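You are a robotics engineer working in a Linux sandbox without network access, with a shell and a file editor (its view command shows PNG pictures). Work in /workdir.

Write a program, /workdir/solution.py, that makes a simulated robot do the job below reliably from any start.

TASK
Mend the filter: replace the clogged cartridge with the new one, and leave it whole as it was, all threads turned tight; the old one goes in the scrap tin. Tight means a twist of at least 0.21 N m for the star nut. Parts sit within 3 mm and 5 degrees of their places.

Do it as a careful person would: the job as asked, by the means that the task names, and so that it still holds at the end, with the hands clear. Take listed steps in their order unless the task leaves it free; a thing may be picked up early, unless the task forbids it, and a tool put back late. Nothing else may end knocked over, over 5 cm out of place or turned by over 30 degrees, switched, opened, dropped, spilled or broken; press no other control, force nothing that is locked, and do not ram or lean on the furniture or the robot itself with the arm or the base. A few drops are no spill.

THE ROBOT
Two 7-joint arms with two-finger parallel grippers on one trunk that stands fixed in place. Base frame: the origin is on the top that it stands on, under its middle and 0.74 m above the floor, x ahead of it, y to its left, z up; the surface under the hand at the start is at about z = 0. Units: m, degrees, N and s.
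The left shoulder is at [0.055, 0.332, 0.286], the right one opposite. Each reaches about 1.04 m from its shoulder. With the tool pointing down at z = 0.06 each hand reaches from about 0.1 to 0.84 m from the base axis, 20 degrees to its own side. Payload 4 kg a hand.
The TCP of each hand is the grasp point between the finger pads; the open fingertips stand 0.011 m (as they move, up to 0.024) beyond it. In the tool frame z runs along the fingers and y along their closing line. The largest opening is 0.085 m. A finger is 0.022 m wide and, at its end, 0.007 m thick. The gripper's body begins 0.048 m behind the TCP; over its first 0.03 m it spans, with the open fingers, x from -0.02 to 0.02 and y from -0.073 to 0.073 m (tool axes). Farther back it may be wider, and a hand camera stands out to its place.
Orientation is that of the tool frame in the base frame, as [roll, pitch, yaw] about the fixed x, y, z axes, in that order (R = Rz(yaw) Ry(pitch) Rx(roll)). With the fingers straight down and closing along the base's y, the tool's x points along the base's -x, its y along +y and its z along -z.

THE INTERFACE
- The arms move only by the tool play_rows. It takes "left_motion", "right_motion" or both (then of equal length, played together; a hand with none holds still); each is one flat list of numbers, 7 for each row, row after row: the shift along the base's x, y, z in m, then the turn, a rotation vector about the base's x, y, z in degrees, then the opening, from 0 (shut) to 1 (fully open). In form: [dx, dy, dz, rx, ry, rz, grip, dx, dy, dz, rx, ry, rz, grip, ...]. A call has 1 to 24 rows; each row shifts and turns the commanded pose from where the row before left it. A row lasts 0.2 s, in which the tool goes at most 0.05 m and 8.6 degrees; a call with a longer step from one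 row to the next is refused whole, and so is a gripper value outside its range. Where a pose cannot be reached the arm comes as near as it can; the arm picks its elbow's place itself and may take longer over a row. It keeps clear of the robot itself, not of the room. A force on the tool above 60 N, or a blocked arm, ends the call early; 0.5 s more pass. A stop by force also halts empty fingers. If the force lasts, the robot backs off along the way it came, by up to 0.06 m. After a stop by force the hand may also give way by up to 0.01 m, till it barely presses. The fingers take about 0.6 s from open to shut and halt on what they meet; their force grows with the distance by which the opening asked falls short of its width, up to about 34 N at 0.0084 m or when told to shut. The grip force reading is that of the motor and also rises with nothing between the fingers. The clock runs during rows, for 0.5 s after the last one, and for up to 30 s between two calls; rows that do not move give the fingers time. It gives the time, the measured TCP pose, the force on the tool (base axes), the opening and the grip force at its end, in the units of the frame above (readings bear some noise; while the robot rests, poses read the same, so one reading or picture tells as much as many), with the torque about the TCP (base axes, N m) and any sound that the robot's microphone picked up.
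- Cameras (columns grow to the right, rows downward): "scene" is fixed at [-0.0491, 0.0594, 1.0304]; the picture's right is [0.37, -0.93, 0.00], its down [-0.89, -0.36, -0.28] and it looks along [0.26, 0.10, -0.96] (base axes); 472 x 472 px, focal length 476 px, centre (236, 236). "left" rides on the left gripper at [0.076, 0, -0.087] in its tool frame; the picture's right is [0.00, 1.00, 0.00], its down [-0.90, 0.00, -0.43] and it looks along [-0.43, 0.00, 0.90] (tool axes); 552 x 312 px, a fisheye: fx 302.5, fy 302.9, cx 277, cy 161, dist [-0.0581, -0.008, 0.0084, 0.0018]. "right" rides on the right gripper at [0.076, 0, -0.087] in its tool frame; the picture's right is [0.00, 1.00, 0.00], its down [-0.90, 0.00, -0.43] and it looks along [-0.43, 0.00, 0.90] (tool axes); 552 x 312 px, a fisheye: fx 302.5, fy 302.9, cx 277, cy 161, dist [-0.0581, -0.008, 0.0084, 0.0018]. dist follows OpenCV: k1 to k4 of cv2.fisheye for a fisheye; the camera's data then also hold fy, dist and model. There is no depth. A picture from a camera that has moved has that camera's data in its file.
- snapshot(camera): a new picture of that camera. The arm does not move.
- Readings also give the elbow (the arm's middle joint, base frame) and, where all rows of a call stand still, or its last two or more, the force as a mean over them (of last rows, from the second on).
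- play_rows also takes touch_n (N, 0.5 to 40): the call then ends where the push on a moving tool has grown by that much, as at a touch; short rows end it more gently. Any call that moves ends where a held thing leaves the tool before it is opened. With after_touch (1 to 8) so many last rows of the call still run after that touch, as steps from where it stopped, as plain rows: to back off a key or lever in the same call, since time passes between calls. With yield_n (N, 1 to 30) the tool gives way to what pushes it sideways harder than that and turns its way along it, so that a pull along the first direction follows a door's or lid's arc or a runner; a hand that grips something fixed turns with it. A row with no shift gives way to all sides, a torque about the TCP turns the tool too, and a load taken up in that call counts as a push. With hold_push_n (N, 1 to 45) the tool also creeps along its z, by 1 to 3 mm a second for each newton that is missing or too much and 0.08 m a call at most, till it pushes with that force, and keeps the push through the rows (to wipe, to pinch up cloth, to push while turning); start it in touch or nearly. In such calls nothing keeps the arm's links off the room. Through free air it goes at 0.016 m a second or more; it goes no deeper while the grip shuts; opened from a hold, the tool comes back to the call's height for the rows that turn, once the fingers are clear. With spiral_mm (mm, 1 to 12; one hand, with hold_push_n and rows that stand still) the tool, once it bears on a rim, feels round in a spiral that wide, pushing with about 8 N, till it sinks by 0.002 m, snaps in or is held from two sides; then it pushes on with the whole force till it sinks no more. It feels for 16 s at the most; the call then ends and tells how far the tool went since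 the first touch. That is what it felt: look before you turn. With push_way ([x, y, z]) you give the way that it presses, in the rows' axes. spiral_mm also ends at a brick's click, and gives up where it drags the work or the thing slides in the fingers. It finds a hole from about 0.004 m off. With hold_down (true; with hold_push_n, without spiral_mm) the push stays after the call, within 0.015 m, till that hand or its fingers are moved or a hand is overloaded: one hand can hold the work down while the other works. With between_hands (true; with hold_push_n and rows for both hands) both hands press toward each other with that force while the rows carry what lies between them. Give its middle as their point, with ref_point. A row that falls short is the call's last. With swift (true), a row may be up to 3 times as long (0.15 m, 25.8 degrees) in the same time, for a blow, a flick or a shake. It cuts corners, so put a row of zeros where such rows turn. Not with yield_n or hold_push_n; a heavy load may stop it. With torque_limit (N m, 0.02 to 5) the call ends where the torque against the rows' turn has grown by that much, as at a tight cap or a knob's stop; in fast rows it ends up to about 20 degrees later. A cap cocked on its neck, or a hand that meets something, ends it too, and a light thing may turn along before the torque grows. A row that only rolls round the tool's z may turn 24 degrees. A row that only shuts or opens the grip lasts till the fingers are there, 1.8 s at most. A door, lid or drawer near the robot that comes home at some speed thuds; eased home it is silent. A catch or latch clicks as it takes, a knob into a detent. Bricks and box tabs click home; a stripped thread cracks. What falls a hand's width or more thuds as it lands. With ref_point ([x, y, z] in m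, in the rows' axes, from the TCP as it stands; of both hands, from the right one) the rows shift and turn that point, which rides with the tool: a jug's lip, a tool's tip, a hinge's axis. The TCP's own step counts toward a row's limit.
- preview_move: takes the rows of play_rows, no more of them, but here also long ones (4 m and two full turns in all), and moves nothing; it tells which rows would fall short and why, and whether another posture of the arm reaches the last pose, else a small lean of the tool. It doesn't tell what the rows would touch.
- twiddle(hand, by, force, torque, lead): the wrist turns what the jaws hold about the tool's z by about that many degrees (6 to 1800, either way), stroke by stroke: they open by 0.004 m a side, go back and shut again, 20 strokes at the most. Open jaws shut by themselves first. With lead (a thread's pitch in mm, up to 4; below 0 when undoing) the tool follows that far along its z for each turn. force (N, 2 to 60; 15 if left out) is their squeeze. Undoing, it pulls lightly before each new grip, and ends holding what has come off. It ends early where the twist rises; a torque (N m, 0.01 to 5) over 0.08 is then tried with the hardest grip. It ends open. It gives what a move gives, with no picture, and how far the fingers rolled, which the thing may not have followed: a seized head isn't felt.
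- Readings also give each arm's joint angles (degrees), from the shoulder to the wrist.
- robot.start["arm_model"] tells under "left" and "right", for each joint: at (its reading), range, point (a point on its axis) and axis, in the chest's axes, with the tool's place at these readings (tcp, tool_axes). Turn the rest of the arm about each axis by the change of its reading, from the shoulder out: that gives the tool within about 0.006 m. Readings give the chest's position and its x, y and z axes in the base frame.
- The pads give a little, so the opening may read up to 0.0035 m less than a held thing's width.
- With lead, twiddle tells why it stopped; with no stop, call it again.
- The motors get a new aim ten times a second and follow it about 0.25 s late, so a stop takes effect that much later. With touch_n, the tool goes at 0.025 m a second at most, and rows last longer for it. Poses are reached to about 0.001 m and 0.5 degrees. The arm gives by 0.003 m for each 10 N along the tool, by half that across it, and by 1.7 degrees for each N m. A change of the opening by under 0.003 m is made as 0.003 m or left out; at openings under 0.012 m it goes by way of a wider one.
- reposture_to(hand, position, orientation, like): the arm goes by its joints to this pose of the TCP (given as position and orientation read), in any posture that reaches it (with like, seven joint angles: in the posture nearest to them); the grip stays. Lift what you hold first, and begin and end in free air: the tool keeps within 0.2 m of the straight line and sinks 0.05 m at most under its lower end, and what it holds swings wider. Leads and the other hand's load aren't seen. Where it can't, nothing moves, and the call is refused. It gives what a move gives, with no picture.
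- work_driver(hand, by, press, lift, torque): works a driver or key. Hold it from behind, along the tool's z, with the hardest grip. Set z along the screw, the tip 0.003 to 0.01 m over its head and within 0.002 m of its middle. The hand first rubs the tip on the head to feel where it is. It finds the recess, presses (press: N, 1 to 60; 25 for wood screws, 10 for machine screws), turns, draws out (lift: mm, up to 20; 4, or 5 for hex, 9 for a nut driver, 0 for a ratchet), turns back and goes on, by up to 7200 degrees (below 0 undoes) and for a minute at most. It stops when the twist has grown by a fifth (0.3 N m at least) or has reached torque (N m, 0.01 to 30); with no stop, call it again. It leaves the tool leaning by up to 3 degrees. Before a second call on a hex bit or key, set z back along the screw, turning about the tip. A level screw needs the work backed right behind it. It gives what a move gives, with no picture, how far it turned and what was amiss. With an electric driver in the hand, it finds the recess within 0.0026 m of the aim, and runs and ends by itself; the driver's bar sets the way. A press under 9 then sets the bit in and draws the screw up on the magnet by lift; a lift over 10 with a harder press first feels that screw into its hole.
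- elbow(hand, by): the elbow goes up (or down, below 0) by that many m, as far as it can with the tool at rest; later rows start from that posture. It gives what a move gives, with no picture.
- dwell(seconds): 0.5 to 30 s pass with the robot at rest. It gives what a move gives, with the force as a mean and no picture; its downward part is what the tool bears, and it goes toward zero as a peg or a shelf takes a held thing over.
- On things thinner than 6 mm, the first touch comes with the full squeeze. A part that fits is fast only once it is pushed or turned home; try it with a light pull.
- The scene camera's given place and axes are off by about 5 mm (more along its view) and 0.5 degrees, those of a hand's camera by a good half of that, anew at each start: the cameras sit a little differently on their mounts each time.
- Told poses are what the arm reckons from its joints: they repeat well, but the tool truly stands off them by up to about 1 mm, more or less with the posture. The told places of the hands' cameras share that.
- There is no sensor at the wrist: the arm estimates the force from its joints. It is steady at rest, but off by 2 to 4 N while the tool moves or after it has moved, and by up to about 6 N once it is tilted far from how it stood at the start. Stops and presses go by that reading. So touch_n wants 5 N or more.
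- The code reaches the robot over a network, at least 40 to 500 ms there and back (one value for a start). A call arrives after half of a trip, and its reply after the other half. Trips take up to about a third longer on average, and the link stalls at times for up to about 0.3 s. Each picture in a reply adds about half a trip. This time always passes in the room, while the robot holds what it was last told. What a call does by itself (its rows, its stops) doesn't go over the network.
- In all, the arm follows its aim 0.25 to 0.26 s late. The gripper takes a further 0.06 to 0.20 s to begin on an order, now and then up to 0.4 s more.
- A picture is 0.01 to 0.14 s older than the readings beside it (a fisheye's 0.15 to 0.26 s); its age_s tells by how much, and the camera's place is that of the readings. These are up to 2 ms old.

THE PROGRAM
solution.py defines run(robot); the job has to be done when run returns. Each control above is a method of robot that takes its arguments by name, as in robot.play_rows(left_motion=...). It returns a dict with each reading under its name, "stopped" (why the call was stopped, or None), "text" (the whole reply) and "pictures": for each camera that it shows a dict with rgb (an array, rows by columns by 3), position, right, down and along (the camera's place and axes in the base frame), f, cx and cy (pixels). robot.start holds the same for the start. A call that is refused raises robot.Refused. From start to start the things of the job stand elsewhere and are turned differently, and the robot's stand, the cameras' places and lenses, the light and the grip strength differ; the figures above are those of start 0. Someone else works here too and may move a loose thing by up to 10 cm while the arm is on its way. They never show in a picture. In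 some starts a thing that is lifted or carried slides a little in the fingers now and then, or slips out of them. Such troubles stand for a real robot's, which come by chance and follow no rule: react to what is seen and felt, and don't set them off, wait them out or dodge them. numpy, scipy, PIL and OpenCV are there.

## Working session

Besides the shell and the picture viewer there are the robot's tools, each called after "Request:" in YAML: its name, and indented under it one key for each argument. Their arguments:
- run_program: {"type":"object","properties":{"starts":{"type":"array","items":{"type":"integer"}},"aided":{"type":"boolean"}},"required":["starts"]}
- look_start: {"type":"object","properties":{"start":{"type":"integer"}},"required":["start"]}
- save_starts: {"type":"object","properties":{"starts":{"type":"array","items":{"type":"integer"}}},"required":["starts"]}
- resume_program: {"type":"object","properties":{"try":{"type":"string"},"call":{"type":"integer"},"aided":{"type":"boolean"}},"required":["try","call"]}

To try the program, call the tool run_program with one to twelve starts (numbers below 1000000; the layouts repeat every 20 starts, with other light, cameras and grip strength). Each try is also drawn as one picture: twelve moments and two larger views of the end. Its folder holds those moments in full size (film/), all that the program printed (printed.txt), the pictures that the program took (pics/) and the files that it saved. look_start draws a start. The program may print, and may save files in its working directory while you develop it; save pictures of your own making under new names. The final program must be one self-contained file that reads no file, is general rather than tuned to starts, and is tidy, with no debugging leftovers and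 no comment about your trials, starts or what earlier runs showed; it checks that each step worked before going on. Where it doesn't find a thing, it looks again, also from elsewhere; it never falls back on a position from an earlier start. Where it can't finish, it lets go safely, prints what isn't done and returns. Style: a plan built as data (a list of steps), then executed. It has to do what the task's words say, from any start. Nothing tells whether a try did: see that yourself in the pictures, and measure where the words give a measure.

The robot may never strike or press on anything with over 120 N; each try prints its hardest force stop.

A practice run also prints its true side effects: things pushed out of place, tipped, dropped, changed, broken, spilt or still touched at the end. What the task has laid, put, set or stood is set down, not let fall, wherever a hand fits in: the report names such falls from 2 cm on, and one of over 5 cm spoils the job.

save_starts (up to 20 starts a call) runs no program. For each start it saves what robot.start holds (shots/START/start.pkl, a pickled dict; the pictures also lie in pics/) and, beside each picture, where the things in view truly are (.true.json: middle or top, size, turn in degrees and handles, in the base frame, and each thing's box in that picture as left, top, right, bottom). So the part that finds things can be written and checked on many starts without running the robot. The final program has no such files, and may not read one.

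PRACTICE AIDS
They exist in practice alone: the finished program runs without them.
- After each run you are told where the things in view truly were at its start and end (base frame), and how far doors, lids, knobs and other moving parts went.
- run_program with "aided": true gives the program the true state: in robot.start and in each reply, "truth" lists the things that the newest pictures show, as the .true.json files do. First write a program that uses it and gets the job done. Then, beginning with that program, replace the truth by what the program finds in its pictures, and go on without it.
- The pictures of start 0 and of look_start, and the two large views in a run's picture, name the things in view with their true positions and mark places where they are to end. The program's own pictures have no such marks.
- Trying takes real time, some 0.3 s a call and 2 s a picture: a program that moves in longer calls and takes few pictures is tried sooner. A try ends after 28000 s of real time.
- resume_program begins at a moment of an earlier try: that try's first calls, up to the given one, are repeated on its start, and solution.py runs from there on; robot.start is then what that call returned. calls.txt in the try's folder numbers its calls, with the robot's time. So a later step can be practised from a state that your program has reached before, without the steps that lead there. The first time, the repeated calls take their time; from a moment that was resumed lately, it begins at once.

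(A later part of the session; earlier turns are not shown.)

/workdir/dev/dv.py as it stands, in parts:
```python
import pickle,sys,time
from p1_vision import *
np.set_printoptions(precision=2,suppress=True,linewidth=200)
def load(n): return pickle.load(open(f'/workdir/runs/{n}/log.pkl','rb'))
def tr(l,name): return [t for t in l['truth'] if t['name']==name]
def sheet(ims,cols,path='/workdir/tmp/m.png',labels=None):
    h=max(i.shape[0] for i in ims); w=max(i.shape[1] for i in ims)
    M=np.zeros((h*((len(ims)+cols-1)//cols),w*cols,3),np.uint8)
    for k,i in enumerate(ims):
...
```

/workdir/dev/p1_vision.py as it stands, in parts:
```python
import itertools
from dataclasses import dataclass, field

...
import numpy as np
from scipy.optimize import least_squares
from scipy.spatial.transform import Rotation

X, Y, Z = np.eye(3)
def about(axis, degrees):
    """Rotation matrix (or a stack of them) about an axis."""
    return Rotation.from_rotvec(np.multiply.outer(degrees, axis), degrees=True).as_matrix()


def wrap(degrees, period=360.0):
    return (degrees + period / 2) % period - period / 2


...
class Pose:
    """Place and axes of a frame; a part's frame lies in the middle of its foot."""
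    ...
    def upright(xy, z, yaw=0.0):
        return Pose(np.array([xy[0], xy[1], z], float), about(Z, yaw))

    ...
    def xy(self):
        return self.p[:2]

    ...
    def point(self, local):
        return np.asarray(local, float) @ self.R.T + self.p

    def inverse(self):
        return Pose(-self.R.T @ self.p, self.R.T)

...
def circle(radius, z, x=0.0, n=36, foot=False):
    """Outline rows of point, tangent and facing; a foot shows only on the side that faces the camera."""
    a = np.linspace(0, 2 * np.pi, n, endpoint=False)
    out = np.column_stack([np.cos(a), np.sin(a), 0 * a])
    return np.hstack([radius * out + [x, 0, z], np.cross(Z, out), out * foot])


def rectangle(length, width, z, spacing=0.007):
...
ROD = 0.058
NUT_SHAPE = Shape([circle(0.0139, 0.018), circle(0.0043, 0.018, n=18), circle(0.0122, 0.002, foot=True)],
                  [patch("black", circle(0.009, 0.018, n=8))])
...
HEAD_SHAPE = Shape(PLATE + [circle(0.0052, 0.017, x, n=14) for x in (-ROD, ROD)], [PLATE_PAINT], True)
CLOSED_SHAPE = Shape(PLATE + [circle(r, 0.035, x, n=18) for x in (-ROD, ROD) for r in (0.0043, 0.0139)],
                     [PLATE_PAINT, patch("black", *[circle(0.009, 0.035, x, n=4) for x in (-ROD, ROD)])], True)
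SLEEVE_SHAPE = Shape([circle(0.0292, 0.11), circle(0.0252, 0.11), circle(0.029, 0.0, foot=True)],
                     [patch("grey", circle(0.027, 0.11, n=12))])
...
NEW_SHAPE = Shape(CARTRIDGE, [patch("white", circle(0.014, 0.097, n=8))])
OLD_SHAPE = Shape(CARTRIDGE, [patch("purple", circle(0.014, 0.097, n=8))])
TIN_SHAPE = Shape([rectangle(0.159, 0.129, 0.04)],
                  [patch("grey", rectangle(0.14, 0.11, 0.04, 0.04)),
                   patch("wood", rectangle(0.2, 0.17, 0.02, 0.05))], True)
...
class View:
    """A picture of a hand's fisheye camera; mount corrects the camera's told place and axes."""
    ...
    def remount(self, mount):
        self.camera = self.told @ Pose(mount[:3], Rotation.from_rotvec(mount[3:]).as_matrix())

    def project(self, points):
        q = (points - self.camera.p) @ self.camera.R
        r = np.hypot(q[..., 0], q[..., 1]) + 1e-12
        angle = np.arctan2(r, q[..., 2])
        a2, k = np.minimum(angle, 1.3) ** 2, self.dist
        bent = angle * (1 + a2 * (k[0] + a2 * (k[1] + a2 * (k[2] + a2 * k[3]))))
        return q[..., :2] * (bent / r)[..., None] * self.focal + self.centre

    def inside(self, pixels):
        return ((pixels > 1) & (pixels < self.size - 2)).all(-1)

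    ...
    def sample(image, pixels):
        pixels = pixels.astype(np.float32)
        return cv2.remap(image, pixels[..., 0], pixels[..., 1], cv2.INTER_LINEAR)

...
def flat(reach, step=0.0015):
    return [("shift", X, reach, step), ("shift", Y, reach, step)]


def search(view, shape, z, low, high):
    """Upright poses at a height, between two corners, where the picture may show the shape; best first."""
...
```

```bash
cd /workdir; cat > dev/p2_arm.py <<'E'


# ---------------------------------------------------------------- arms

class Trouble(Exception):
    """A step went wrong in a way that another go at it may mend."""


DOWN = np.diag([-1.0, 1.0, -1.0])
STROKE = 0.085   # widest opening of the jaws
TRAVEL = 0.31    # TCP height at which a carried part clears everything on the bench


def tool_axes(heading, lean=0.0):
    """Fingers down, turned by heading about the vertical, then leant so that the camera's side rises."""
    return about(Z, heading) @ DOWN @ about(Y, lean)


def hand_points(opening):
    """Points on the outside of the fingers, the gripper's body and its camera, in the tool frame."""
    half = opening / 2
    slices = [(0.011, half + 0.008, 0.02), (0.011, half + 0.014, 0.0), (0.018, half + 0.028, -0.022),
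              (0.02, 0.073, -0.048), (0.02, 0.04, -0.048), (0.02, 0.073, -0.078), (0.04, 0.04, -0.1),
              (0.045, 0.045, -0.15), (0.05, 0.05, -0.2)]
    body = [(sx * x, sy * y, z) for x, y, z in slices for sx in (-1, 1) for sy in (-1, 1)]
    return np.array(body + list(itertools.product((0.06, 0.1), (-0.025, 0.025), (-0.07, -0.11))))


class Arm:
    """One arm: keeps the commanded pose, the last readings and what the hand holds."""

    def __init__(self, robot, side):
        self.robot, self.side = robot, side
        self.sign = 1 if side == "left" else -1
        self.shoulder = np.array([0.06, 0.33 * self.sign, 0.286])
        self.headings = self.sign * np.arange(0, 271, 15.0)
        self.mount = np.zeros(6)
        self.calibrated = self.stowed = False
        self.load = self.held = None
        self.reply = robot.start
        self.grip = min(self.width / STROKE, 1.0)
        self.resync()

    @property
    def tool(self):
        turn = Rotation.from_euler("xyz", self.reply[f"{self.side}_orientation"], degrees=True)
        return Pose(np.array(self.reply[f"{self.side}_position"], float), turn.as_matrix())

    @property
    def width(self):
        return self.reply[f"{self.side}_width"]

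    def in_range(self, heading):
        """The same heading within the stretch that the wrist can roll through."""
        return wrap(heading - 135 * self.sign) + 135 * self.sign

    def resync(self):
        self.aim = self.tool
        y_axis, up = self.aim.R[:, 1], self.aim.R[2]
        self.heading = self.in_range(np.degrees(np.arctan2(-y_axis[0], y_axis[1])))
        self.lean = np.degrees(np.arctan2(up[0], -up[2]))

    def reach(self, places, axes):
        """By how much the wrist stays within its nearest and farthest distance from the shoulder."""
        distance = np.linalg.norm(places - 0.309 * axes[:, 2] - self.shoulder, axis=-1)
        return np.minimum(distance - 0.243, 0.734 - distance)

    def look(self):
        return View(self.robot.snapshot(camera=self.side)["pictures"][self.side], self.mount)

    def call(self, control, **arguments):
        """Runs a control and tells whether it was stopped."""
        self.reply, self.stowed = control(**arguments), False
        stopped = bool(self.reply["stopped"])
        if stopped or control != self.robot.play_rows or "hold_push_n" in arguments:
            self.resync()
        if self.load and abs(self.width - self.load.width) > 0.007:
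            part, self.load = self.load, None
            part.lose(self.tool.p)
            raise Trouble(f"the {part.name} slipped out of the fingers")
        return stopped

    def play(self, rows, **options):
        for first in range(0, len(rows), 24):
            motion = [float(value) for row in rows[first:first + 24] for value in row]
            if self.call(self.robot.play_rows, **{f"{self.side}_motion": motion}, **options):
                return True
        return False

    def still(self, count=1):
        return [[0, 0, 0, 0, 0, 0, self.grip]] * count

    def jaws(self, opening):
        self.grip = min(opening / STROKE, 1.0)
        return self.still()

    def line(self, place, heading=None, lean=None, step=0.04):
        """Rows that take the commanded pose to a place, turning on the way."""
        heading = self.heading if heading is None else heading
        lean = self.lean if lean is None else lean
        shift = np.asarray(place, float) - self.aim.p
        turn, tip = heading - self.heading, lean - self.lean
        count = int(max(np.linalg.norm(shift) / step, np.hypot(turn, tip) / 7.5)) + 1
        rows = []
        for share in np.arange(1, count + 1) / count:
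            axes = tool_axes(self.heading + share * turn, self.lean + share * tip)
            rows.append([*shift / count, *Rotation.from_matrix(axes @ self.aim.R.T).as_rotvec(degrees=True),
                         self.grip])
            self.aim = Pose(self.aim.p + shift / count, axes)
        self.heading, self.lean = heading, lean
        return rows

    def rise(self, by, step=0.04):
        return self.line(self.aim.p + by * Z, step=step)

    def roll(self, by):
        """Rows that only turn the upright tool about its own axis."""
        count = int(abs(by) / 23.5) + 1
        self.heading += by
        self.aim = Pose(self.aim.p, about(Z, by) @ self.aim.R)
        return [[0, 0, 0, 0, 0, by / count, self.grip]] * count

    def go(self, rows):
        """Plays rows that should meet nothing."""
        if self.play(rows + self.still()):
            raise Trouble(f"the {self.side} arm was stopped: {self.reply['stopped']}")

    def move(self, place, heading=None, lean=None, step=0.04):
        self.go(self.line(place, heading, lean, step))
        if np.linalg.norm(self.tool.p - place) > 0.008:
            self.resync()
            raise Trouble(f"the {self.side} arm fell short of its aim")

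    def travel(self, xy, heading=None, lean=0.0, z=TRAVEL):
        """Straight up to the travel height, then across."""
        if self.aim.p[2] < TRAVEL - 0.002:
            self.go(self.line([*self.aim.xy, TRAVEL]))
        self.move(np.array([*xy, z]), heading, lean)

    def centre(self, xy, point=(0, 0, 0)):
        """Corrects the aim until a point that rides with the tool stands over xy."""
        for _ in range(3):
            miss = np.append(xy - self.tool.point(point)[:2], 0)
            if np.linalg.norm(miss) < 0.0005:
                return
            self.go(self.line(self.aim.p + 0.8 * miss))

    def lower(self, z, force=8):
        """Down to a height or to the first touch; gives the height reached."""
        self.play(self.line([*self.aim.xy, z], step=0.005), touch_n=force)
        return self.tool.p[2]

    def feel_in(self):
        """Feels round for the hole under the held part and presses it in lightly."""
        self.play(self.still(2), hold_push_n=8, spiral_mm=5)

    def stow(self):
        if not self.stowed:
            self.travel((0.28, 0.55 * self.sign), 0, z=0.42)
            self.stowed = True
E
cat > dev/p3_job.py <<'E'


# ---------------------------------------------------------------- things

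def post(radius, height, x=0.0):
    levels = np.linspace(0, height, int(height / 0.015) + 2)
    return np.vstack([circle(radius, z, x, n=int(radius / 0.0025) + 1)[:, :3] for z in levels])


def box(length, width, *heights):
    return np.vstack([rectangle(length, width, z, 0.014)[:, :3] for z in heights])


@dataclass(eq=False)
class Thing:
    """Something loose. Heights are those of its foot, unless they are sizes of the thing itself."""
    name: str
    shape: Shape
    hull: np.ndarray
    height: float
    width: float = 0.0     # between the jaws
    opening: float = 0.0   # of the jaws as they come down round it
    hold: float = 0.0      # of the TCP above its foot
    seat: float = 0.0      # in the filter
    entry: float = 0.0     # where it first meets the filter on its way down
    along: float = 0.0     # of its seat from the filter's middle
    fitted: bool = False
    pose: Pose = None

    def lose(self, place):
        self.fitted = False
        self.pose = Pose.upright(place, 0.0, self.pose.yaw)


PITCH = 0.00125    # of the rods' thread
THREAD = 0.007     # how far a nut runs down its thread
TIGHT = 0.3        # N m
TIN_FLOOR = 0.004
BENCH = np.array([[0.14, -0.52], [0.58, 0.52]])
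BASE_HULL = np.vstack([box(0.19, 0.14, 0.02), box(0.15, 0.075, 0.032),
                       post(0.004, 0.168, -ROD), post(0.004, 0.168, ROD)])
TRUNK_HULL = box(0.2, 0.1, *np.arange(0.02, 0.5, 0.02))
SEEN = 0.55        # least score of a fit that counts as the thing itself

SURVEY = [("left", (0.22, 0.36), 0), ("left", (0.24, 0.14), 0),
          ("right", (0.22, -0.36), 0), ("right", (0.24, -0.14), 0)]
SECOND_LOOKS = [("right", (0.33, -0.28), -90), ("right", (0.38, -0.12), -180), ("right", (0.33, 0.0), -90),
                ("left", (0.33, 0.28), 90), ("left", (0.38, 0.12), 180), ("left", (0.33, 0.0), 90)]


def star_nut(side, along):
    return Thing(f"{side} star nut", NUT_SHAPE, post(0.015, 0.018), 0.018, width=0.0295, opening=0.05,
                 hold=0.028, seat=0.154, entry=0.168, along=along, fitted=True)


def cartridge(name, shape, fitted):
    return Thing(name, shape, post(0.02, 0.097), 0.097, width=0.0395, opening=0.07,
                 hold=0.102, seat=0.038, entry=0.051, fitted=fitted)


class Job:
    def __init__(self, robot):
        self.robot = robot
        self.arms = {side: Arm(robot, side) for side in ("right", "left")}
        self.nuts = [star_nut("right", -ROD), star_nut("left", ROD)]
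        self.head = Thing("head", HEAD_SHAPE, np.vstack([box(0.144, 0.062, 0.017), post(0.012, 0.037)]), 0.037,
                          width=0.062, opening=STROKE, hold=0.026, seat=0.137, entry=0.164, fitted=True)
        self.sleeve = Thing("sleeve", SLEEVE_SHAPE, post(0.029, 0.11), 0.11, width=0.058, opening=STROKE,
                            hold=0.108, seat=0.032, entry=0.135, fitted=True)
        self.old = cartridge("clogged cartridge", OLD_SHAPE, True)
        self.new = cartridge("new cartridge", NEW_SHAPE, False)
        self.tin = Thing("scrap tin", TIN_SHAPE, box(0.16, 0.13, 0.02, 0.04), 0.04)
        self.things = [*self.nuts, self.head, self.sleeve, self.old, self.new, self.tin]
        self.filter = None   # frame of the filter's base, x along its rods
        self.views = []      # (arm, view) of the survey
        self.wood = np.zeros((100, 160), np.float32)
        self.cells = np.mgrid[0:100, 0:160, 0:1][..., 0].transpose(1, 2, 0) * 0.008 + [0.0, -0.64, 0.0]

    def use(self, side):
        """The arm of that side, with the other one out of its way."""
        for arm in self.arms.values():
            if arm.side != side:
                arm.stow()
        return self.arms[side]

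    def seat_of(self, part):
        return self.filter @ Pose.upright((part.along, 0), part.seat)

    # ------------------------------------------------------------ finding

    def look_from(self, side, xy, heading):
        arm = self.use(side)
        arm.travel(xy, heading, z=0.42)
        return arm, arm.look()

    def best_match(self, views, shape, z):
        found = [match for view in views for match in search(view, shape, z, *BENCH)]
        pose, score = max(found, key=lambda match: match[1], default=(None, 0))
        return pose if score > SEEN else None

    def find_filter(self):
        self.views = [self.look_from(*station) for station in SURVEY]
        pose = self.best_match([view for _, view in self.views], CLOSED_SHAPE, self.head.seat)
        for station in SECOND_LOOKS:
            pose = pose or self.best_match([self.look_from(*station)[1]], CLOSED_SHAPE, self.head.seat)
        if pose is None:
            raise Trouble("the filter is nowhere to be seen")
        self.filter = Pose.upright(pose.xy, 0.0, 90 + wrap(pose.yaw - 90, 180))

    def calibrate(self, side):
        """Finds how the hand's camera really sits, and the filter's exact place, from all round the filter."""
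        arm, views = self.use(side), []
        for turn, along, z in ((0, 0, 0.3), (0, -ROD, 0.225), (90, 0, 0.225), (180, ROD, 0.225), (270, 0, 0.225),
                               (180, 0, 0.3)):
            arm.move(self.filter.point((along, 0, z)), arm.sign * turn, 0)
            views.append(arm.look())
            self.note_wood(views[-1])
        arm.mount, head = solve_mount(views, self.seat_of(self.head))
        arm.calibrated = True
        self.filter = Pose.upright(head.xy, 0.0, head.yaw)
        for part in self.things:
            if part.fitted:
                part.pose = self.seat_of(part)

    def find_loose_things(self):
        for arm, view in self.views:
            view.remount(arm.mount)
            self.note_wood(view)
        for thing in (self.tin, self.new):
            thing.pose = self.best_match([view for _, view in self.views], thing.shape, 0.0)
            if thing.pose is None:
                self.hunt(thing)
        for frame, hull in [(self.filter, BASE_HULL)] + [(t.pose, t.hull) for t in (self.tin, self.new)]:
            local = frame.inverse().point(self.cells)[..., :2]
            self.wood[(abs(local) < abs(hull[:, :2]).max(0) + 0.012).all(-1)] = 1

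    def hunt(self, thing):
        """Looks for a thing all over the bench, from one station after another."""
        for station in SURVEY[::-1] + SECOND_LOOKS:
            if self.sight(thing, self.look_from(*station)[1], *BENCH):
                return
        raise Trouble(f"the {thing.name} is nowhere to be seen")

    def sight(self, thing, view, low=None, high=None):
        """Updates where a thing stands, if the picture shows it there or nearby."""
        if thing.fitted:
            found = [fit([view], thing.shape, thing.pose, flat(0.006))]
        else:
            if low is None:
                low, high = thing.pose.xy - 0.15, thing.pose.xy + 0.15
            found = search(view, thing.shape, thing.pose.p[2] if thing.pose else 0.0, low, high)
        twins = [t.pose.xy for t in self.things if t.shape is thing.shape and t is not thing and not t.fitted]
        for pose, score in found:
            if score > SEEN and all(np.linalg.norm(pose.xy - xy) > 0.015 for xy in twins):
                yaw = thing.pose.yaw if thing.pose else pose.yaw
                turn = wrap(pose.yaw - yaw, 180) if thing.shape.oblong else 0
                thing.pose = Pose.upright(pose.xy, pose.p[2], yaw + turn)
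                return True
        return False

    # ------------------------------------------------------------ room to move

    def note_wood(self, view):
        pixels = view.project(self.cells)
        self.wood = np.maximum(self.wood, view.sample(view.colours["wood"], pixels) * view.inside(pixels))

    def obstacles(self, leave_out):
        """All known things, and whatever hides the bench, which is taken to rise steeply from its outline."""
        hidden = cv2.morphologyEx(np.uint8(self.wood < 0.5), cv2.MORPH_OPEN, np.ones((3, 3), np.uint8))
        heights = np.minimum(0.022 * cv2.distanceTransform(hidden, cv2.DIST_L2, 5), 0.27)
        points = [(self.cells + heights[..., None] * Z)[hidden > 0], TRUNK_HULL, self.filter.point(BASE_HULL)]
        points += [thing.pose.point(thing.hull) for thing in self.things if thing is not leave_out]
        return cKDTree(np.vstack(points))

    @staticmethod
    def room(arm, obstacles, places, axes, points):
        """For each place of the TCP, the smaller of its gap to other things and its reserve of reach."""
        gaps, _ = obstacles.query(places[:, None] + points @ axes.T, distance_upper_bound=0.05)
        return np.minimum(gaps.min(1), np.minimum(1.5 * arm.reach(places, axes), 0.05))

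    @staticmethod
    def grasp_place(part, axes):
        """Where the TCP stands for the pads to meet the part at the same spot whatever the lean."""
        return part.pose.p + (part.hold - 0.012) * Z - 0.012 * axes[:, 2]

    def choose_grasp(self, part, goal=None):
        """The arm, heading and lean with the most room at the part that can also bring it to the goal."""
        obstacles, options = self.obstacles(part), []
        for arm, lean in itertools.product(self.arms.values(), (0, 18) if part is self.old else (0,)):
            if part.fitted or part is self.head:
                yaw = self.filter.yaw if part.fitted else part.pose.yaw
                headings = [arm.in_range(yaw + turn) for turn in (0, 180)]
            else:
                headings = arm.headings
            for heading in headings:
                if abs(heading - 135 * arm.sign) > 150:
                    continue
                axes = tool_axes(heading, lean)
                place = self.grasp_place(part, axes)
                room = 0.05 if part.fitted else self.room(arm, obstacles, place[None], axes,
                                                          hand_points(part.opening))[0]
                if goal is not None:
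                    room = min(room, max(arm.reach(goal + part.hold * Z, tool_axes(h, lean)) for h in arm.headings))
                bother = 0.0003 * lean + 0.004 * (arm.side == "left") + 1e-5 * abs(heading - 90 * arm.sign)
                options.append((min(room, 0.035) - bother, room, arm.side, heading, lean))
        _, room, side, heading, lean = max(options)
        if room < 0.004:
            raise Trouble(f"there is no room for a hand at the {part.name}")
        return self.use(side), heading, lean

    def choose_release(self, arm, spots, near):
        """The spot and heading with the most room for the held part and the opening hand."""
        part, lean = arm.load, self.upright_lean(arm)
        obstacles, options = self.obstacles(part), []
        points = np.vstack([hand_points(part.opening), arm.held.point(part.hull[::3])])
        for heading in arm.headings[::2]:
            axes = tool_axes(heading, lean)
            room = self.room(arm, obstacles, spots - axes @ arm.held.p, axes, points)
            merit = room - 0.03 * np.linalg.norm(spots[:, :2] - near, axis=1) - 1e-5 * abs(heading - arm.heading)
            best = np.argmax(merit)
            options.append((merit[best], room[best], best, heading))
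        _, room, best, heading = max(options)
        if room < 0.006:
            raise Trouble(f"there is no room to set the {part.name} down")
        return spots[best], heading

    # ------------------------------------------------------------ taking and holding

    def approach(self, part, goal):
        """Brings an open hand just above the part, following it if it has been moved."""
        for _ in range(8):
            arm, heading, lean = self.choose_grasp(part, goal)
            expected = part.pose
            arm.travel(expected.xy, heading)
            arm.go(arm.jaws(part.opening))
            for z in (TRAVEL, expected.p[2] + part.hold + 0.05):
                arm.move(np.array([*part.pose.xy, z]))
                if not self.sight(part, arm.look()):
                    if part.fitted:
                        raise Trouble(f"the {part.name} is not in its place")
                    if z == TRAVEL:
                        self.hunt(part)
                    break
                if np.linalg.norm(part.pose.xy - expected.xy) > 0.012:
                    break
            else:
                if part is self.head:
                    heading += wrap(part.pose.yaw - heading, 180)
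                place = self.grasp_place(part, tool_axes(heading, lean))
                arm.move(place + 0.035 * Z, heading, lean)
                arm.centre(place[:2])
                return arm, place
        raise Trouble(f"the {part.name} could not be approached")

    def take(self, part, goal=None):
        """Picks a part up from wherever it is and lifts it clear."""
        arm, place = self.approach(part, goal)
        if arm.lower(place[2], 10) > place[2] + 0.003:
            raise Trouble(f"the fingers met something at the {part.name}")
        pose, score = fit([arm.look()], part.shape, part.pose, flat(0.006))
        if score < SEEN - 0.1:
            raise Trouble(f"the {part.name} is no longer between the fingers")
        if part.fitted and part in self.nuts:
            self.unscrew(arm, part)
            pose = Pose(arm.tool.p - part.hold * Z, pose.R)
        else:
            arm.go(arm.jaws(0))
        if abs(arm.width - part.width) > 0.004:
            raise Trouble(f"the fingers did not close on the {part.name}")
        arm.load, arm.held, part.fitted = part, arm.tool.inverse() @ pose, False
        arm.held.p[1] = 0
        arm.go(arm.rise(0.02, 0.007) + arm.line([*arm.aim.xy, TRAVEL], step=0.03))
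        self.check_hold(arm)
        return arm

    @staticmethod
    def upright_lean(arm):
        up = arm.held.R[:, 2]
        return float(np.degrees(np.arctan2(up[0], -up[2])))

    def check_hold(self, arm):
        """Measures how the part sits between the fingers; it may have slid or tipped about their pads."""
        view, part, tool = arm.look(), arm.load, arm.tool
        x, y, _ = tool.R.T
        top = (0, 0, part.height)
        pose, score = fit([view], part.shape, tool @ arm.held, [("shift", x, 0.004, 0.001), ("shift", y, 0.002, 0.001)])
        ray = pose.point(top) - view.camera.p
        slid, slid_score = fit([view], part.shape, pose,
                               [("shift", x, 0.021, 0.0015), ("shift", ray / np.linalg.norm(ray), 0.02, 0.004),
                                ("turn", y, 21, 3)], top)
        if slid_score > score + 0.06:
            pose, score = slid, slid_score
        if score > SEEN - 0.15:
            arm.held = tool.inverse() @ pose
        return view

    def hover(self, arm, foot, heading, clear):
        """Brings the held part upright over a spot, with its foot at a clear height."""
        for z in (None, clear):
            lean = self.upright_lean(arm)
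            place = np.array([*foot[:2], clear]) - tool_axes(heading, lean) @ arm.held.p
            if z is None:
                arm.travel(place[:2], heading, lean)
                view = self.check_hold(arm)
            else:
                arm.move(place, heading, lean, step=0.025)
        return view

    def land(self, arm, z):
        """Lowers the held part's foot towards a height; gives by how much it stays above it."""
        arm.lower(arm.aim.p[2] - (arm.tool.point(arm.held.p)[2] - z) - 0.005)
        return arm.tool.point(arm.held.p)[2] - z

    def let_go(self, arm):
        part, arm.load = arm.load, None
        part.pose = arm.tool @ arm.held
        arm.go(arm.jaws(part.width + 0.012) + arm.jaws(part.opening))

    # ------------------------------------------------------------ putting

    def set_down(self, arm, into_tin=False):
        """Stands the held part on a free spot of the bench, or in the tin."""
        part = arm.load
        others = [self.tin] if into_tin else [t for t in self.things if not t.fitted and t is not part]
        for _ in range(5):
            if into_tin:
                spots = self.tin.pose.point(np.mgrid[-0.04:0.041:0.01, -0.02:0.021:0.01, 0:1].reshape(3, -1).T)
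                spots[:, 2], near = TIN_FLOOR, self.tin.pose.xy
            else:
                spots, near = np.mgrid[0.22:0.5:0.025, -0.42:0.42:0.025, 0:1].reshape(3, -1).T, self.filter.xy
                spots = spots[np.linalg.norm(spots[:, :2] - self.tin.pose.xy, axis=1) > 0.1]
            spot, heading = self.choose_release(arm, spots, near)
            view, before = self.carry(arm, spot, heading), [thing.pose.xy for thing in others]
            seen = [self.sight(thing, view) for thing in others]
            if into_tin and not seen[0]:
                self.hunt(self.tin)
            elif all(np.linalg.norm(thing.pose.xy - xy) < 0.012 for thing, xy in zip(others, before)):
                self.hover(arm, spot, heading, spot[2] + 0.02)
                if self.land(arm, spot[2] - 0.005) < 0.013:
                    break
        else:
            raise Trouble(f"the {part.name} could not be set down")
        self.let_go(arm)
        part.pose = Pose.upright(part.pose.xy, spot[2], part.pose.yaw)
        arm.go(arm.rise(0.04, 0.015) + arm.line([*arm.aim.xy, TRAVEL]))
        if not self.sight(part, arm.look()):
            raise Trouble(f"the {part.name} does not stand where it was put")

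    def insert(self, arm):
        """Lowers the held part onto its seat; a nut comes to rest where its thread begins."""
        part = arm.load
        seat = self.seat_of(part)
        rest = part.seat + THREAD * (part in self.nuts)
        heading = arm.in_range(self.filter.yaw + 90 * arm.sign - 90)
        if part is self.head:
            heading = arm.in_range(arm.heading + seat.yaw - (arm.tool @ arm.held).yaw)
        for _ in range(3):
            self.carry(arm, seat.p, heading)
            self.hover(arm, seat.p, heading, part.entry + 0.012)
            arm.centre(seat.xy, arm.held.p)
            for _ in range(3):
                if self.land(arm, rest) < 0.003:
                    self.let_go(arm)
                    part.fitted, part.pose = True, Pose.upright(seat.xy, rest, seat.yaw)
                    return
                arm.feel_in()
        raise Trouble(f"the {part.name} does not go onto its seat")

    # ------------------------------------------------------------ threads

    def unscrew(self, arm, nut):
        """Turns a nut stroke by stroke under a light pull, until it follows the hand."""
        first, rise = (-285 if arm.side == "right" else -15), PITCH * 300 / 360
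        for stroke in range(16):
            place = self.seat_of(nut).p + (min(stroke * rise, THREAD) + nut.hold) * Z
            arm.go(arm.jaws(0.043) + arm.roll(first - arm.heading) + arm.line(place))
            arm.go(arm.jaws(0) + arm.rise(0.0025) + arm.roll(300) + arm.rise(0.0045))
            if arm.tool.p[2] > place[2] + 0.0045:
                return
            arm.go(arm.rise(rise - 0.007))
        raise Trouble(f"the {nut.name} does not come off")

    def run_down(self, arm, nut):
        """Turns a nut most of the way down its thread under a light push."""
        first, drop = (15 if arm.side == "right" else 285), PITCH * 300 / 360
        for stroke in range(6):
            place = self.seat_of(nut).p + (THREAD - stroke * drop + nut.hold) * Z
            arm.go(arm.jaws(0.043) + arm.roll(first - arm.heading) + arm.line(place))
            if arm.play(arm.jaws(0) + arm.rise(-0.002) + arm.roll(-300), torque_limit=0.45):
                break
        arm.go(arm.jaws(0.043))

    def tighten(self, nut):
        arm = self.use("right")
        place = self.seat_of(nut).p + (nut.hold + 0.001) * Z
        arm.travel(place[:2], -90)
        arm.go(arm.jaws(0.043))
        arm.move(place + 0.03 * Z)
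        arm.lower(place[2], 10)
        for _ in range(4):
            arm.call(self.robot.twiddle, hand=arm.side, by=720, force=20, torque=TIGHT, lead=PITCH * 1000)
            if "twist" in arm.reply["text"]:
                break
        nut.pose = self.seat_of(nut)
        arm.grip = arm.width / STROKE
        arm.go(arm.jaws(0.043) + arm.rise(0.04))

    # ------------------------------------------------------------ steps

    def set_aside(self, part):
        self.set_down(self.take(part))

    def scrap(self, part):
        self.set_down(self.take(part, self.tin.pose.p), into_tin=True)

    def fit_part(self, part):
        arm = self.take(part)
        self.insert(arm)
        if part in self.nuts:
            self.run_down(arm, part)
        arm.go(arm.rise(0.04, 0.015))

    def free_hands(self):
        """After trouble: sets down what a hand still holds, opens it and lifts it clear."""
        for arm in self.arms.values():
            if arm.load:
                self.set_down(arm)
            elif arm.aim.p[2] < TRAVEL - 0.002:
                arm.go(arm.jaws(max(arm.width + 0.012, 0.043)) + arm.line([*arm.aim.xy, TRAVEL], step=0.025))

    def clear_hands(self):
        for arm in self.arms.values():
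            arm.stow()

    def plan(self):
        stack = [*self.nuts, self.head, self.sleeve]
        return [
            ("find the filter", self.find_filter),
            ("true the left camera", self.calibrate, "left"),
            ("true the right camera", self.calibrate, "right"),
            ("find the tin and the new cartridge", self.find_loose_things),
            *[(f"take the {part.name} off", self.set_aside, part) for part in stack],
            ("put the clogged cartridge in the scrap tin", self.scrap, self.old),
            *[(f"fit the {part.name}", self.fit_part, part) for part in [self.new, *stack[::-1]]],
            *[(f"tighten the {nut.name}", self.tighten, nut) for nut in self.nuts * 2],
            ("take the hands clear", self.clear_hands),
        ]


def run(robot):
    job = Job(robot)
    steps = job.plan()
    for index, (title, action, *arguments) in enumerate(steps):
        for attempt in range(5):
            try:
                if attempt:
                    job.free_hands()
                action(*arguments)
                break
            except Trouble as trouble:
                print(f"{title}: {trouble}")
        else:
            print("Not done:", "; ".join(step[0] for step in steps[index:]))
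            return
    print("The filter is mended.")
E
python - <<'E'
s=open('dev/p3_job.py').read()
a=s.index('    def hover(self'); b=s.index('    def land(self')
s=s[:a]+'''    def carry(self, arm, spot, heading):
        """Brings the held part high over a spot and gives the picture from there."""
        lean = self.upright_lean(arm)
        arm.travel((spot - tool_axes(heading, lean) @ arm.held.p)[:2], heading, lean)
        return self.check_hold(arm)

    def hover(self, arm, spot, heading, z):
        """Brings the held part upright over a spot, with its foot at a height."""
        lean = self.upright_lean(arm)
        place = np.array([*spot[:2], z]) - tool_axes(heading, lean) @ arm.held.p
        arm.go(arm.line([*place[:2], arm.aim.p[2]], heading, lean))
        arm.move(place, step=0.025)

'''+s[b:]
open('dev/p3_job.py','w').write(s)
s=open('dev/p1_vision.py').read()
s=s.replace('from scipy.optimize import least_squares\n','from scipy.optimize import least_squares\nfrom scipy.spatial import cKDTree\n').replace('dataclass, field','dataclass')
s+='''

def solve_mount(views, head):
    """The camera's mounting error and the head's pose that make all views of the closed filter agree."""
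    marks = np.array([[x, y, 0.017] for x in (-0.07, 0.07) for y in (-0.03, 0.03)]
                     + [[x, 0, 0.035] for x in (-ROD, 0, ROD)])
    mount = np.zeros(6)

    def misfit(guess):
        points = Pose.upright(guess[6:8], head.p[2], guess[8]).point(marks)
        for view in views:
            view.remount(guess[:6])
        return np.concatenate([guess[:3] / 0.004, guess[3:6] / 0.006]
                              + [(view.project(points) - pixels).ravel() / 1.5 for view, pixels in zip(views, seen)])

    for reach in (0.018, 0.004):
        fits = []
        for view in views:
            view.remount(mount)
            fits.append(fit([view], CLOSED_SHAPE, head,
                            flat(reach, 0.002) + [("shift", Z, 0.004, 0.004), ("turn", Z, 1.5, 1.5)], (0, 0, 0.03)))
        seen = [view.project(pose.point(marks)) for view, (pose, _) in zip(views, fits)]
        best = least_squares(misfit, [*mount, *head.xy, head.yaw], x_scale=[0.001] * 8 + [1], loss="soft_l1").x
        mount, head = best[:6], Pose.upright(best[6:8], head.p[2], best[8])
    return mount, head, float(np.median([score for _, score in fits]))
'''
open('dev/p1_vision.py','w').write(s)
s=open('dev/p3_job.py').read()
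s=s.replace('''        arm.mount, head = solve_mount(views, self.seat_of(self.head))
        arm.calibrated = True
        self.filter = Pose.upright(head.xy, 0.0, head.yaw)
''','''        mount, head, score = solve_mount(views, self.seat_of(self.head))
        if score < SEEN:
            self.find_filter()
            raise Trouble("the close views do not show the filter")
        arm.mount, self.filter = mount, Pose.upright(head.xy, 0.0, head.yaw)
''')
open('dev/p3_job.py','w').write(s)
s=open('dev/p2_arm.py').read()
s=s.replace('self.calibrated = self.stowed = False','self.stowed = False')
open('dev/p2_arm.py','w').write(s)
E
cat > dev/p9_debug.py <<'E'


# ---- development wrapper
import pickle as _pk, traceback as _tb, builtins as _bi, time as _tm
_run=run; _LOG=[]; _F=None; _S={'t':0,'truth':[],'n':0,'job':None}
def _w(*a): print(*a,file=_F); _F.flush()
def _r(v,k=1000,d=1): return np.round(np.array(v,float)*k,d).tolist()
class _Robot:
    def __init__(s,r):
        s._r=r; s.start=r.start; s.Refused=r.Refused
        for n in ('play_rows','snapshot','twiddle','dwell','preview_move','reposture_to','elbow'): setattr(s,n,s._mk(n))
    def _mk(s,n):
        def f(**k):
            r=getattr(s._r,n)(**k); _S['n']+=1
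            if 'time_s' in r: _S['t']=r['time_s']
            if n=='snapshot':
                h=k['camera']; _S['truth']=r.get('truth',[]); j=_S['job']; a=j.arms[h]
                pic=dict(r['pictures'][h]); pic['png']=cv2.imencode('.png',pic.pop('rgb'))[1]
                _LOG.append(dict(tag=[x.name for x in _tb.extract_stack()][-4:-2],hand=h,pic=pic,truth=_S['truth'],p=a.tool.p,R=a.tool.R,w=a.width,mount=a.mount,t=_S['t'],load=a.load and a.load.name,held=a.held and (a.held.p.copy(),a.held.R.copy()),n=_S['n']))
            elif n=='play_rows':
                h='left' if 'left_motion' in k else 'right'; o={x:y for x,y in k.items() if 'motion' not in x}
                if o or r['stopped'] or _S.get('v'): _w('   #%d %.0fs'%(_S['n'],_S['t']),h[0],o,_r(r[h+'_position']),'F',r[h+'_contact_force'],'Tz',r[h+'_ft_torque'][2],'w',r[h+'_width'],(r['stopped'] or '')[:110], r['text'][:200].split('\n')[0] if 'spiral_mm' in o else '')
            else: _w('   #%d %.0fs'%(_S['n'],_S['t']),n,k,[(x,y) for x,y in r.items() if not x.startswith(('left','chest','text','truth','pict','right_j','right_e'))],r['text'][:400].split('time_s')[0])
            return r
        return f
_NAMES={'head':'filter head','sleeve':'clear sleeve'}
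def _err(thing,pose):
    n=_NAMES.get(thing.name,'star nut' if 'nut' in thing.name else thing.name)
    T=[t for t in _S['truth'] if t['name']==n]
    if not T or pose is None: return ''
    c=pose.point((0,0,thing.height/2)); t=min(T,key=lambda t:np.linalg.norm(c-t['centre']))
    return 'err %s tilt %s/%.1f'%(_r(c-t['centre']),t['tilt'],np.degrees(np.arccos(min(1,pose.R[2,2]))))+(' yaw %.1f'%wrap(pose.yaw-t['yaw'],180) if thing.shape.oblong else '')
_fit=fit
def fit(*a,**k):
    r=_fit(*a,**k); _S.setdefault('sc',[]).append(round(r[1],2)); return r
def _wrap(name,after=None):
    f=getattr(Job,name)
    def g(self,*a,**k):
        if not after: _w('%s %s #%d %.0fs'%(name,[getattr(x,'name',getattr(x,'side',x)) for x in a[:2] if not isinstance(x,np.ndarray)],_S['n'],_S['t']))
        _S['sc']=[]
        r=f(self,*a,**k)
        if after: after(self,r,*a)
        return r
    setattr(Job,name,g)
for _n in ('find_filter','calibrate','find_loose_things','hunt','take','set_down','insert','unscrew','run_down','tighten','free_hands'):
    if hasattr(Job,_n): _wrap(_n)
_wrap('sight',lambda j,r,t,*a:_w('  sight[%d]'%(len(_LOG)-1),t.name,r,_S['sc'],t.pose and _r(t.pose.p,d=0),_err(t,t.pose)))
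_wrap('check_hold',lambda j,r,a:_w('  hold[%d]'%(len(_LOG)-1),_S['sc'],_r(a.held.p),'lean %.1f'%j.upright_lean(a),_err(a.load,a.tool@a.held)))
_wrap('choose_grasp',lambda j,r,*a:_w('  grasp',r[0].side,round(r[1]),r[2]))
_wrap('choose_release',lambda j,r,*a:_w('  release',_r(r[0],d=0),r[1]))
_wrap('land',lambda j,r,*a:_w('  land',_r(r)))
_wrap('calibrate',lambda j,r,s:_w('  mount',_r(j.arms[s].mount),_r(j.filter.p),round(j.filter.yaw,2),_err(j.head,j.head.pose)))
_init=Job.__init__
def _i(self,r): _init(self,r); _S['job']=self
Job.__init__=_i
_ti=Trouble.__init__
def _t(self,*a): _ti(self,*a); _w('TROUBLE #%d %.0fs'%(_S['n'],_S['t']),*a)
Trouble.__init__=_t
def run(robot):
    global _F
    _F=open('log.txt','w'); t0=_tm.process_time()
    try: _run(_Robot(robot))
    except Exception: _w(_tb.format_exc()); print(_tb.format_exc()[-500:])
    finally:
        _w('END',_S['n'],'calls',_S['t'],'s; cpu',round(_tm.process_time()-t0)); _pk.dump(_LOG,open('log.pkl','wb')); _F.close()
E
cat > mk.sh <<'E'
#!/bin/sh
cd /workdir; cat dev/p1_vision.py dev/p2_arm.py dev/p3_job.py > dev/sol.py
if [ "$1" = final ]; then cp dev/sol.py solution.py; else cat dev/sol.py dev/p9_debug.py > solution.py; fi
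python -c "import solution"
E
chmod +x mk.sh; ./mk.sh
```

```text
(no output)
```

Request:
run_program:
  starts: [32,33,34]
  aided: true

```text
start 32: the program ran to its end; ended at 50 s after 32 calls; force stops 0; side effects: none; picture: runs/012_start32/film.png
truly, at the start (base frame, m): new cartridge middle [0.209, 0.073, 0.049], turned 171.0 degrees; clear sleeve middle [0.31, 0.1, 0.087], turned -90.0 degrees; filter head middle [0.31, 0.1, 0.155], turned -90.0 degrees; star nut middle [0.31, 0.158, 0.163], turned -90.0 degrees; star nut middle [0.31, 0.042, 0.163], turned -90.0 degrees; clogged cartridge middle [0.31, 0.1, 0.087], turned -90.0 degrees; flt scrap top [0.227, 0.355, 0.004], turned -107.0 degrees; wine filter leaflet middle [0.516, 0.116, 0.133], turned -90.0 degrees; scrap tin middle [0.227, 0.355, 0.02], turned -107.0 degrees
truly, at the end (base frame, m): new cartridge middle [0.209, 0.073, 0.049], turned 171.0 degrees; clear sleeve middle [0.31, 0.1, 0.087], turned -90.0 degrees; filter head middle [0.31, 0.1, 0.155], turned -90.0 degrees; star nut middle [0.31, 0.158, 0.163], turned -90.0 degrees; star nut middle [0.31, 0.042, 0.163], turned -90.0 degrees; clogged cartridge middle [0.31, 0.1, 0.087], turned -90.0 degrees; flt scrap top [0.227, 0.355, 0.004], turned -107.0 degrees; wine filter leaflet middle [0.516, 0.116, 0.133], turned -90.0 degrees; scrap tin middle [0.227, 0.355, 0.02], turned -107.0 degrees; stave middle [0.216, -0.76, 0.061], turned -90.0 degrees; stave middle [0.144, -0.76, 0.061], turned -90.0 degrees; stave middle [0.216, -0.794, 0.061], turned -90.0 degrees
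true the left camera: the left arm fell short of its aim
true the left camera: the left arm fell short of its aim
true the left camera: the left arm fell short of its aim
true the left camera: the left arm fell short of its aim
true the left camera: the left arm fell short of its aim
Not done: true the left camera; true the right camera; find the tin and the new cartridge; take the right star nut off; take the left star nut off; take the head off; take the sleeve off; put the clogged cartridge in the scrap tin; fit the new cartridge; fit the sleeve; fit the head; fit the left star nut; fit the right star nut; tighten the right star nut; tighten the left star nut; tighten the right star nut; tighten the left star nut; take the hands clear

start 33: the program ran to its end; ended at 56 s after 29 calls; force stops 0; side effects: none; picture: runs/012_start33/film.png
truly, at the start (base frame, m): new cartridge middle [0.402, -0.244, 0.049], turned 107.0 degrees; clear sleeve middle [0.31, -0.15, 0.087], turned -90.0 degrees; filter head middle [0.31, -0.15, 0.155], turned -90.0 degrees; star nut middle [0.31, -0.092, 0.163], turned -90.0 degrees; star nut middle [0.31, -0.208, 0.163], turned -90.0 degrees; clogged cartridge middle [0.31, -0.15, 0.087], turned -90.0 degrees; flt scrap top [0.424, 0.18, 0.004], turned -85.0 degrees; wine filter leaflet middle [0.56, -0.248, 0.133], turned -94.0 degrees; scrap tin middle [0.424, 0.18, 0.02], turned -85.0 degrees
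truly, at the end (base frame, m): new cartridge middle [0.402, -0.244, 0.049], turned 107.0 degrees; clear sleeve middle [0.31, -0.15, 0.087], turned -90.0 degrees; filter head middle [0.31, -0.15, 0.155], turned -90.0 degrees; star nut middle [0.31, -0.092, 0.163], turned -90.0 degrees; star nut middle [0.31, -0.208, 0.163], turned -90.0 degrees; clogged cartridge middle [0.31, -0.15, 0.087], turned -90.0 degrees; flt scrap top [0.424, 0.18, 0.004], turned -85.0 degrees
true the right camera: the left arm was stopped: stopped in row 21 (left hand): the arm was blocked (upper arm on something outside); the commanded pose is now the measured one
true the right camera: the left arm was stopped: stopped in row 2 (left hand): the arm was blocked; the commanded pose is now the measured one
true the right camera: the left arm was stopped: stopped in row 2 (left hand): the arm was blocked (upper arm on something outside); the commanded pose is now the measured one
true the right camera: the left arm was stopped: stopped in row 2 (left hand): the arm was blocked (upper arm on something outside); the commanded pose is now the measured one
true the right camera: the left arm was stopped: stopped in row 2 (left hand): the arm was blocked (upper arm on something outside); the commanded pose is now the measured one
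Not done: true the right camera; find the tin and the new cartridge; take the right star nut off; take the left star nut off; take the head off; take the sleeve off; put the clogged cartridge in the scrap tin; fit the new cartridge; fit the sleeve; fit the head; fit the left star nut; fit the right star nut; tighten the right star nut; tighten the left star nut; tighten the right star nut; tighten the left star nut; take the hands clear

start 34: the program ran to its end; ended at 361 s after 144 calls; force stops 0; side effects: flt head is still touched; picture: runs/012_start34/film.png
truly, at the start (base frame, m): new cartridge middle [0.315, -0.228, 0.049], turned -87.0 degrees; clear sleeve middle [0.31, -0.05, 0.087], turned -90.0 degrees; filter head middle [0.31, -0.05, 0.155], turned -90.0 degrees; star nut middle [0.31, 0.008, 0.163], turned -90.0 degrees; star nut middle [0.31, -0.108, 0.163], turned -90.0 degrees; clogged cartridge middle [0.31, -0.05, 0.087], turned -90.0 degrees; flt scrap top [0.252, 0.269, 0.004], turned -94.0 degrees; wine filter leaflet middle [0.484, -0.182, 0.133], turned -90.0 degrees; scrap tin middle [0.252, 0.269, 0.02], turned -94.0 degrees
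truly, at the end (base frame, m): new cartridge middle [0.315, -0.228, 0.049], turned -87.0 degrees; clear sleeve middle [0.31, -0.05, 0.087], turned -90.0 degrees; filter head middle [0.434, 0.208, 0.302], turned -145.0 degrees; star nut middle [0.444, 0.106, 0.009], turned 137.0 degrees; star nut middle [0.344, 0.132, 0.009], turned 81.0 degrees; clogged cartridge middle [0.31, -0.05, 0.087], turned -90.0 degrees; flt scrap top [0.252, 0.269, 0.004], turned -94.0 degrees; scrap tin middle [0.252, 0.269, 0.02], turned -94.0 degrees
take the head off: the right arm fell short of its aim
take the head off: the right arm fell short of its aim
take the head off: the right arm fell short of its aim
take the head off: the right arm fell short of its aim
take the head off: the right arm fell short of its aim
Not done: take the head off; take the sleeve off; put the clogged cartridge in the scrap tin; fit the new cartridge; fit the sleeve; fit the head; fit the left star nut; fit the right star nut; tighten the right star nut; tighten the left star nut; tighten the right star nut; tighten the left star nut; take the hands clear
```

```bash
cd /workdir; cat runs/012_start34/log.txt | cut -c1-200; cat runs/012_start33/log.txt | cut -c1-200 | head -12; cat runs/012_start32/log.txt | head -8; cat runs/012_start32/calls.txt | sed -n 18,30p; cat > dev/sl.py <<'E'
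import sys,pickle,numpy as np,cv2
sys.path.insert(0,'/workdir/dev')
from dv import *
L=load(sys.argv[1]); cols=int(sys.argv[2]); sc=float(sys.argv[3]); idx=[int(x) for x in sys.argv[4:]]
sheet([cv2.resize(L[i]['pic']['rgb'],None,fx=sc,fy=sc,interpolation=cv2.INTER_AREA if sc<1 else cv2.INTER_CUBIC) for i in idx],cols,labels=[f"{i} {L[i]['tag']} {L[i]['t']:.0f}s" for i in idx])
E
python - <<'E'
s=open('/workdir/dev/dv.py').read()
s=s.replace("def load(n): return pickle.load(open(f'/workdir/runs/{n}/log.pkl','rb'))","""def load(n):
    L=pickle.load(open(f'/workdir/runs/{n}/log.pkl','rb'))
    for l in L:
        if 'png' in l['pic']: l['pic']['rgb']=cv2.imdecode(l['pic'].pop('png'),1)
    return L""").replace('from p1_vision import *','from sol import *')
open('/workdir/dev/dv.py','w').write(s)
E
```

```text
find_filter [] #0 0s
calibrate ['left'] #10 16s
  mount [-0.0, -2.5, 0.4, 0.1, 1.3, -8.4] [308.6, -50.5, 0.0] 90.23 err [-1.4, -0.5, 0.5] tilt 0/0.0 yaw 0.2
calibrate ['right'] #23 40s
  mount [1.2, 1.4, -3.3, 1.7, -3.4, -3.9] [309.7, -51.0, 0.0] 89.9 err [-0.3, -1.0, 0.5] tilt 0/0.0 yaw -0.1
find_loose_things [] #38 70s
take ['right star nut'] #38 70s
  grasp right -90 0
  sight[16] right star nut True [0.65] [309.0, -109.0, 154.0] err [-1.4, -0.7, 0.0] tilt 0/0.0
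  sight[17] right star nut True [0.67] [310.0, -109.0, 154.0] err [-0.3, -0.8, 0.0] tilt 0/0.0
   #50 90s r {'touch_n': 10} [310.1, -108.7, 181.9] F [0.3, -0.1, 1.0] Tz 0.06 w 0.0503  
unscrew ['right', 'right star nut'] #51 90s
  hold[19] [0.6, 0.65] [-0.4, -0.4, 28.0] lean -0.2 err [0.8, 0.2, -0.6] tilt 2/0.0
set_down ['right'] #76 195s
  release [345.0, 130.0, 0.0] -60.0
  hold[20] [0.68, 0.7] [-1.4, 0.1, 28.0] lean -0.2 err [0.8, -1.8, 0.0] tilt 1/0.1
  sight[20] new cartridge False [0.5, 0.38, 0.33, 0.09] [312.0, -230.0, 0.0] err [-2.7, -2.5, -0.5] tilt 0/0.0
  sight[20] scrap tin False [] [246.0, 270.0, 0.0] err [-5.7, 1.1, -0.0] tilt 0/0.0 yaw 0.8
   #81 205s r {'touch_n': 8} [344.3, 131.1, 27.7] F [0.0, 0.9, 1.3] Tz 0.04 w 0.0296 stopped in row 6 (right hand): the force on the tool changed by as much as was asked; the commanded pose now l 
  land 4.7
  sight[21] right star nut True [0.69, 0.37] [342.0, 131.0, 0.0] err [-1.6, -0.9, 0.0] tilt 0/0.0
take ['left star nut'] #84 209s
  grasp right -90 0
  sight[22] left star nut True [0.68] [309.0, 7.0, 154.0] err [-0.9, -0.7, 0.0] tilt 0/0.0
  sight[23] left star nut True [0.67] [309.0, 7.0, 154.0] err [-0.7, -0.8, 0.0] tilt 0/0.0
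   #92 217s r {'touch_n': 10} [309.1, 7.3, 181.6] F [0.5, 1.2, 1.6] Tz 0.01 w 0.0495  
unscrew ['right', 'left star nut'] #93 217s
  hold[25] [0.64, 0.64] [-1.1, -0.4, 28.0] lean 0.0 err [1.2, -0.2, -0.7] tilt 0/0.0
set_down ['right'] #118 324s
  release [445.0, 105.0, 0.0] -0.0
  hold[26] [0.56, 0.58] [-1.8, -1.0, 28.0] lean -0.0 err [0.9, -1.0, -1.4] tilt 0/0.2
  sight[26] right star nut True [0.63, 0.29, 0.18] [343.0, 129.0, 0.0] err [-1.1, -2.7, 0.0] tilt 0/0.0
  sight[26] new cartridge True [0.74, 0.33, 0.33, 0.24] [313.0, -231.0, 0.0] err [-1.7, -3.4, -0.5] tilt 0/0.0
  sight[26] scrap tin False [] [246.0, 270.0, 0.0] err [-5.7, 1.1, -0.0] tilt 0/0.0 yaw 0.8
   #123 332s r {'touch_n': 8} [443.1, 106.0, 27.1] F [0.3, -0.6, 2.3] Tz 0.06 w 0.03 stopped in row 6 (right hand): the force on the tool changed by as much as was asked; the commanded pose now l 
  land 4.1
  sight[27] left star nut True [0.76, 0.61, 0.3] [441.0, 104.0, 0.0] err [-3.3, -2.1, -0.0] tilt 0/0.0
take ['head'] #126 337s
  grasp right -90 0
  sight[28] head True [0.73] [309.0, -50.0, 137.0] err [-0.6, -0.2, -0.5] tilt 0/0.0 yaw -0.1
  sight[29] head True [0.68] [309.0, -51.0, 137.0] err [-0.5, -0.7, -0.5] tilt 0/0.0 yaw -0.1
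   #135 348s r {'touch_n': 10} [309.2, -49.9, 162.7] F [0.2, 0.5, 1.3] Tz 0.04 w 0.085  
  hold[31] [0.67, 0.67] [-0.6, -0.3, 25.9] lean -0.2 err [-0.6, -0.3, -0.2] tilt 0/0.0 yaw -0.1
set_down ['right'] #139 352s
  release [445.0, 230.0, 0.0] -150.0
TROUBLE #140 356s the right arm fell short of its aim
free_hands [] #140 356s
set_down ['right'] #140 356s
  release [445.0, 230.0, 0.0] -150.0
TROUBLE #141 358s the right arm fell short of its aim
free_hands [] #141 358s
set_down ['right'] #141 358s
  release [445.0, 230.0, 0.0] -150.0
TROUBLE #142 359s the right arm fell short of its aim
free_hands [] #142 359s
set_down ['right'] #142 359s
  release [445.0, 230.0, 0.0] -150.0
TROUBLE #143 360s the right arm fell short of its aim
free_hands [] #143 360s
set_down ['right'] #143 360s
  release [445.0, 230.0, 0.0] -150.0
TROUBLE #144 360s the right arm fell short of its aim
END 144 calls 360.5 s; cpu 12
find_filter [] #0 0s
calibrate ['left'] #10 16s
  mount [-1.0, 1.5, 3.4, 1.8, -3.4, 0.5] [310.3, -149.6, 0.0] 90.2 err [0.3, 0.4, 0.5] tilt 0/0.0 yaw 0.2
calibrate ['right'] #23 43s
   #25 52s l {} [284.3, 397.5, 396.3] F [0.9, -0.6, 2.2] Tz -0.04 w 0.0852 stopped in row 21 (left hand): the arm was blocked (upper arm on something outside); the commanded pose is now 
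TROUBLE #25 52s the left arm was stopped: stopped in row 21 (left hand): the arm was blocked (upper arm on something outside); the commanded pose is now the measured one
free_hands [] #25 52s
calibrate ['right'] #25 52s
   #26 53s l {} [284.7, 399.7, 397.0] F [-1.1, 0.0, 1.5] Tz -0.05 w 0.0852 stopped in row 2 (left hand): the arm was blocked; the commanded pose is now the measured one 
TROUBLE #26 53s the left arm was stopped: stopped in row 2 (left hand): the arm was blocked; the commanded pose is now the measured one
free_hands [] #26 53s
calibrate ['right'] #26 53s
find_filter [] #0 0s
calibrate ['left'] #10 17s
TROUBLE #16 30s the left arm fell short of its aim
free_hands [] #16 30s
calibrate ['left'] #17 31s
TROUBLE #18 33s the left arm fell short of its aim
free_hands [] #18 33s
calibrate ['left'] #19 35s
18 32.9 s play_rows
19 34.9 s play_rows
20 36.0 s play_rows
21 36.3 s snapshot
22 38.0 s play_rows
23 38.3 s snapshot
24 40.2 s play_rows
25 41.4 s play_rows
26 43.1 s play_rows
27 45.1 s play_rows
28 46.2 s play_rows
29 46.5 s snapshot
30 48.2 s play_rows
```

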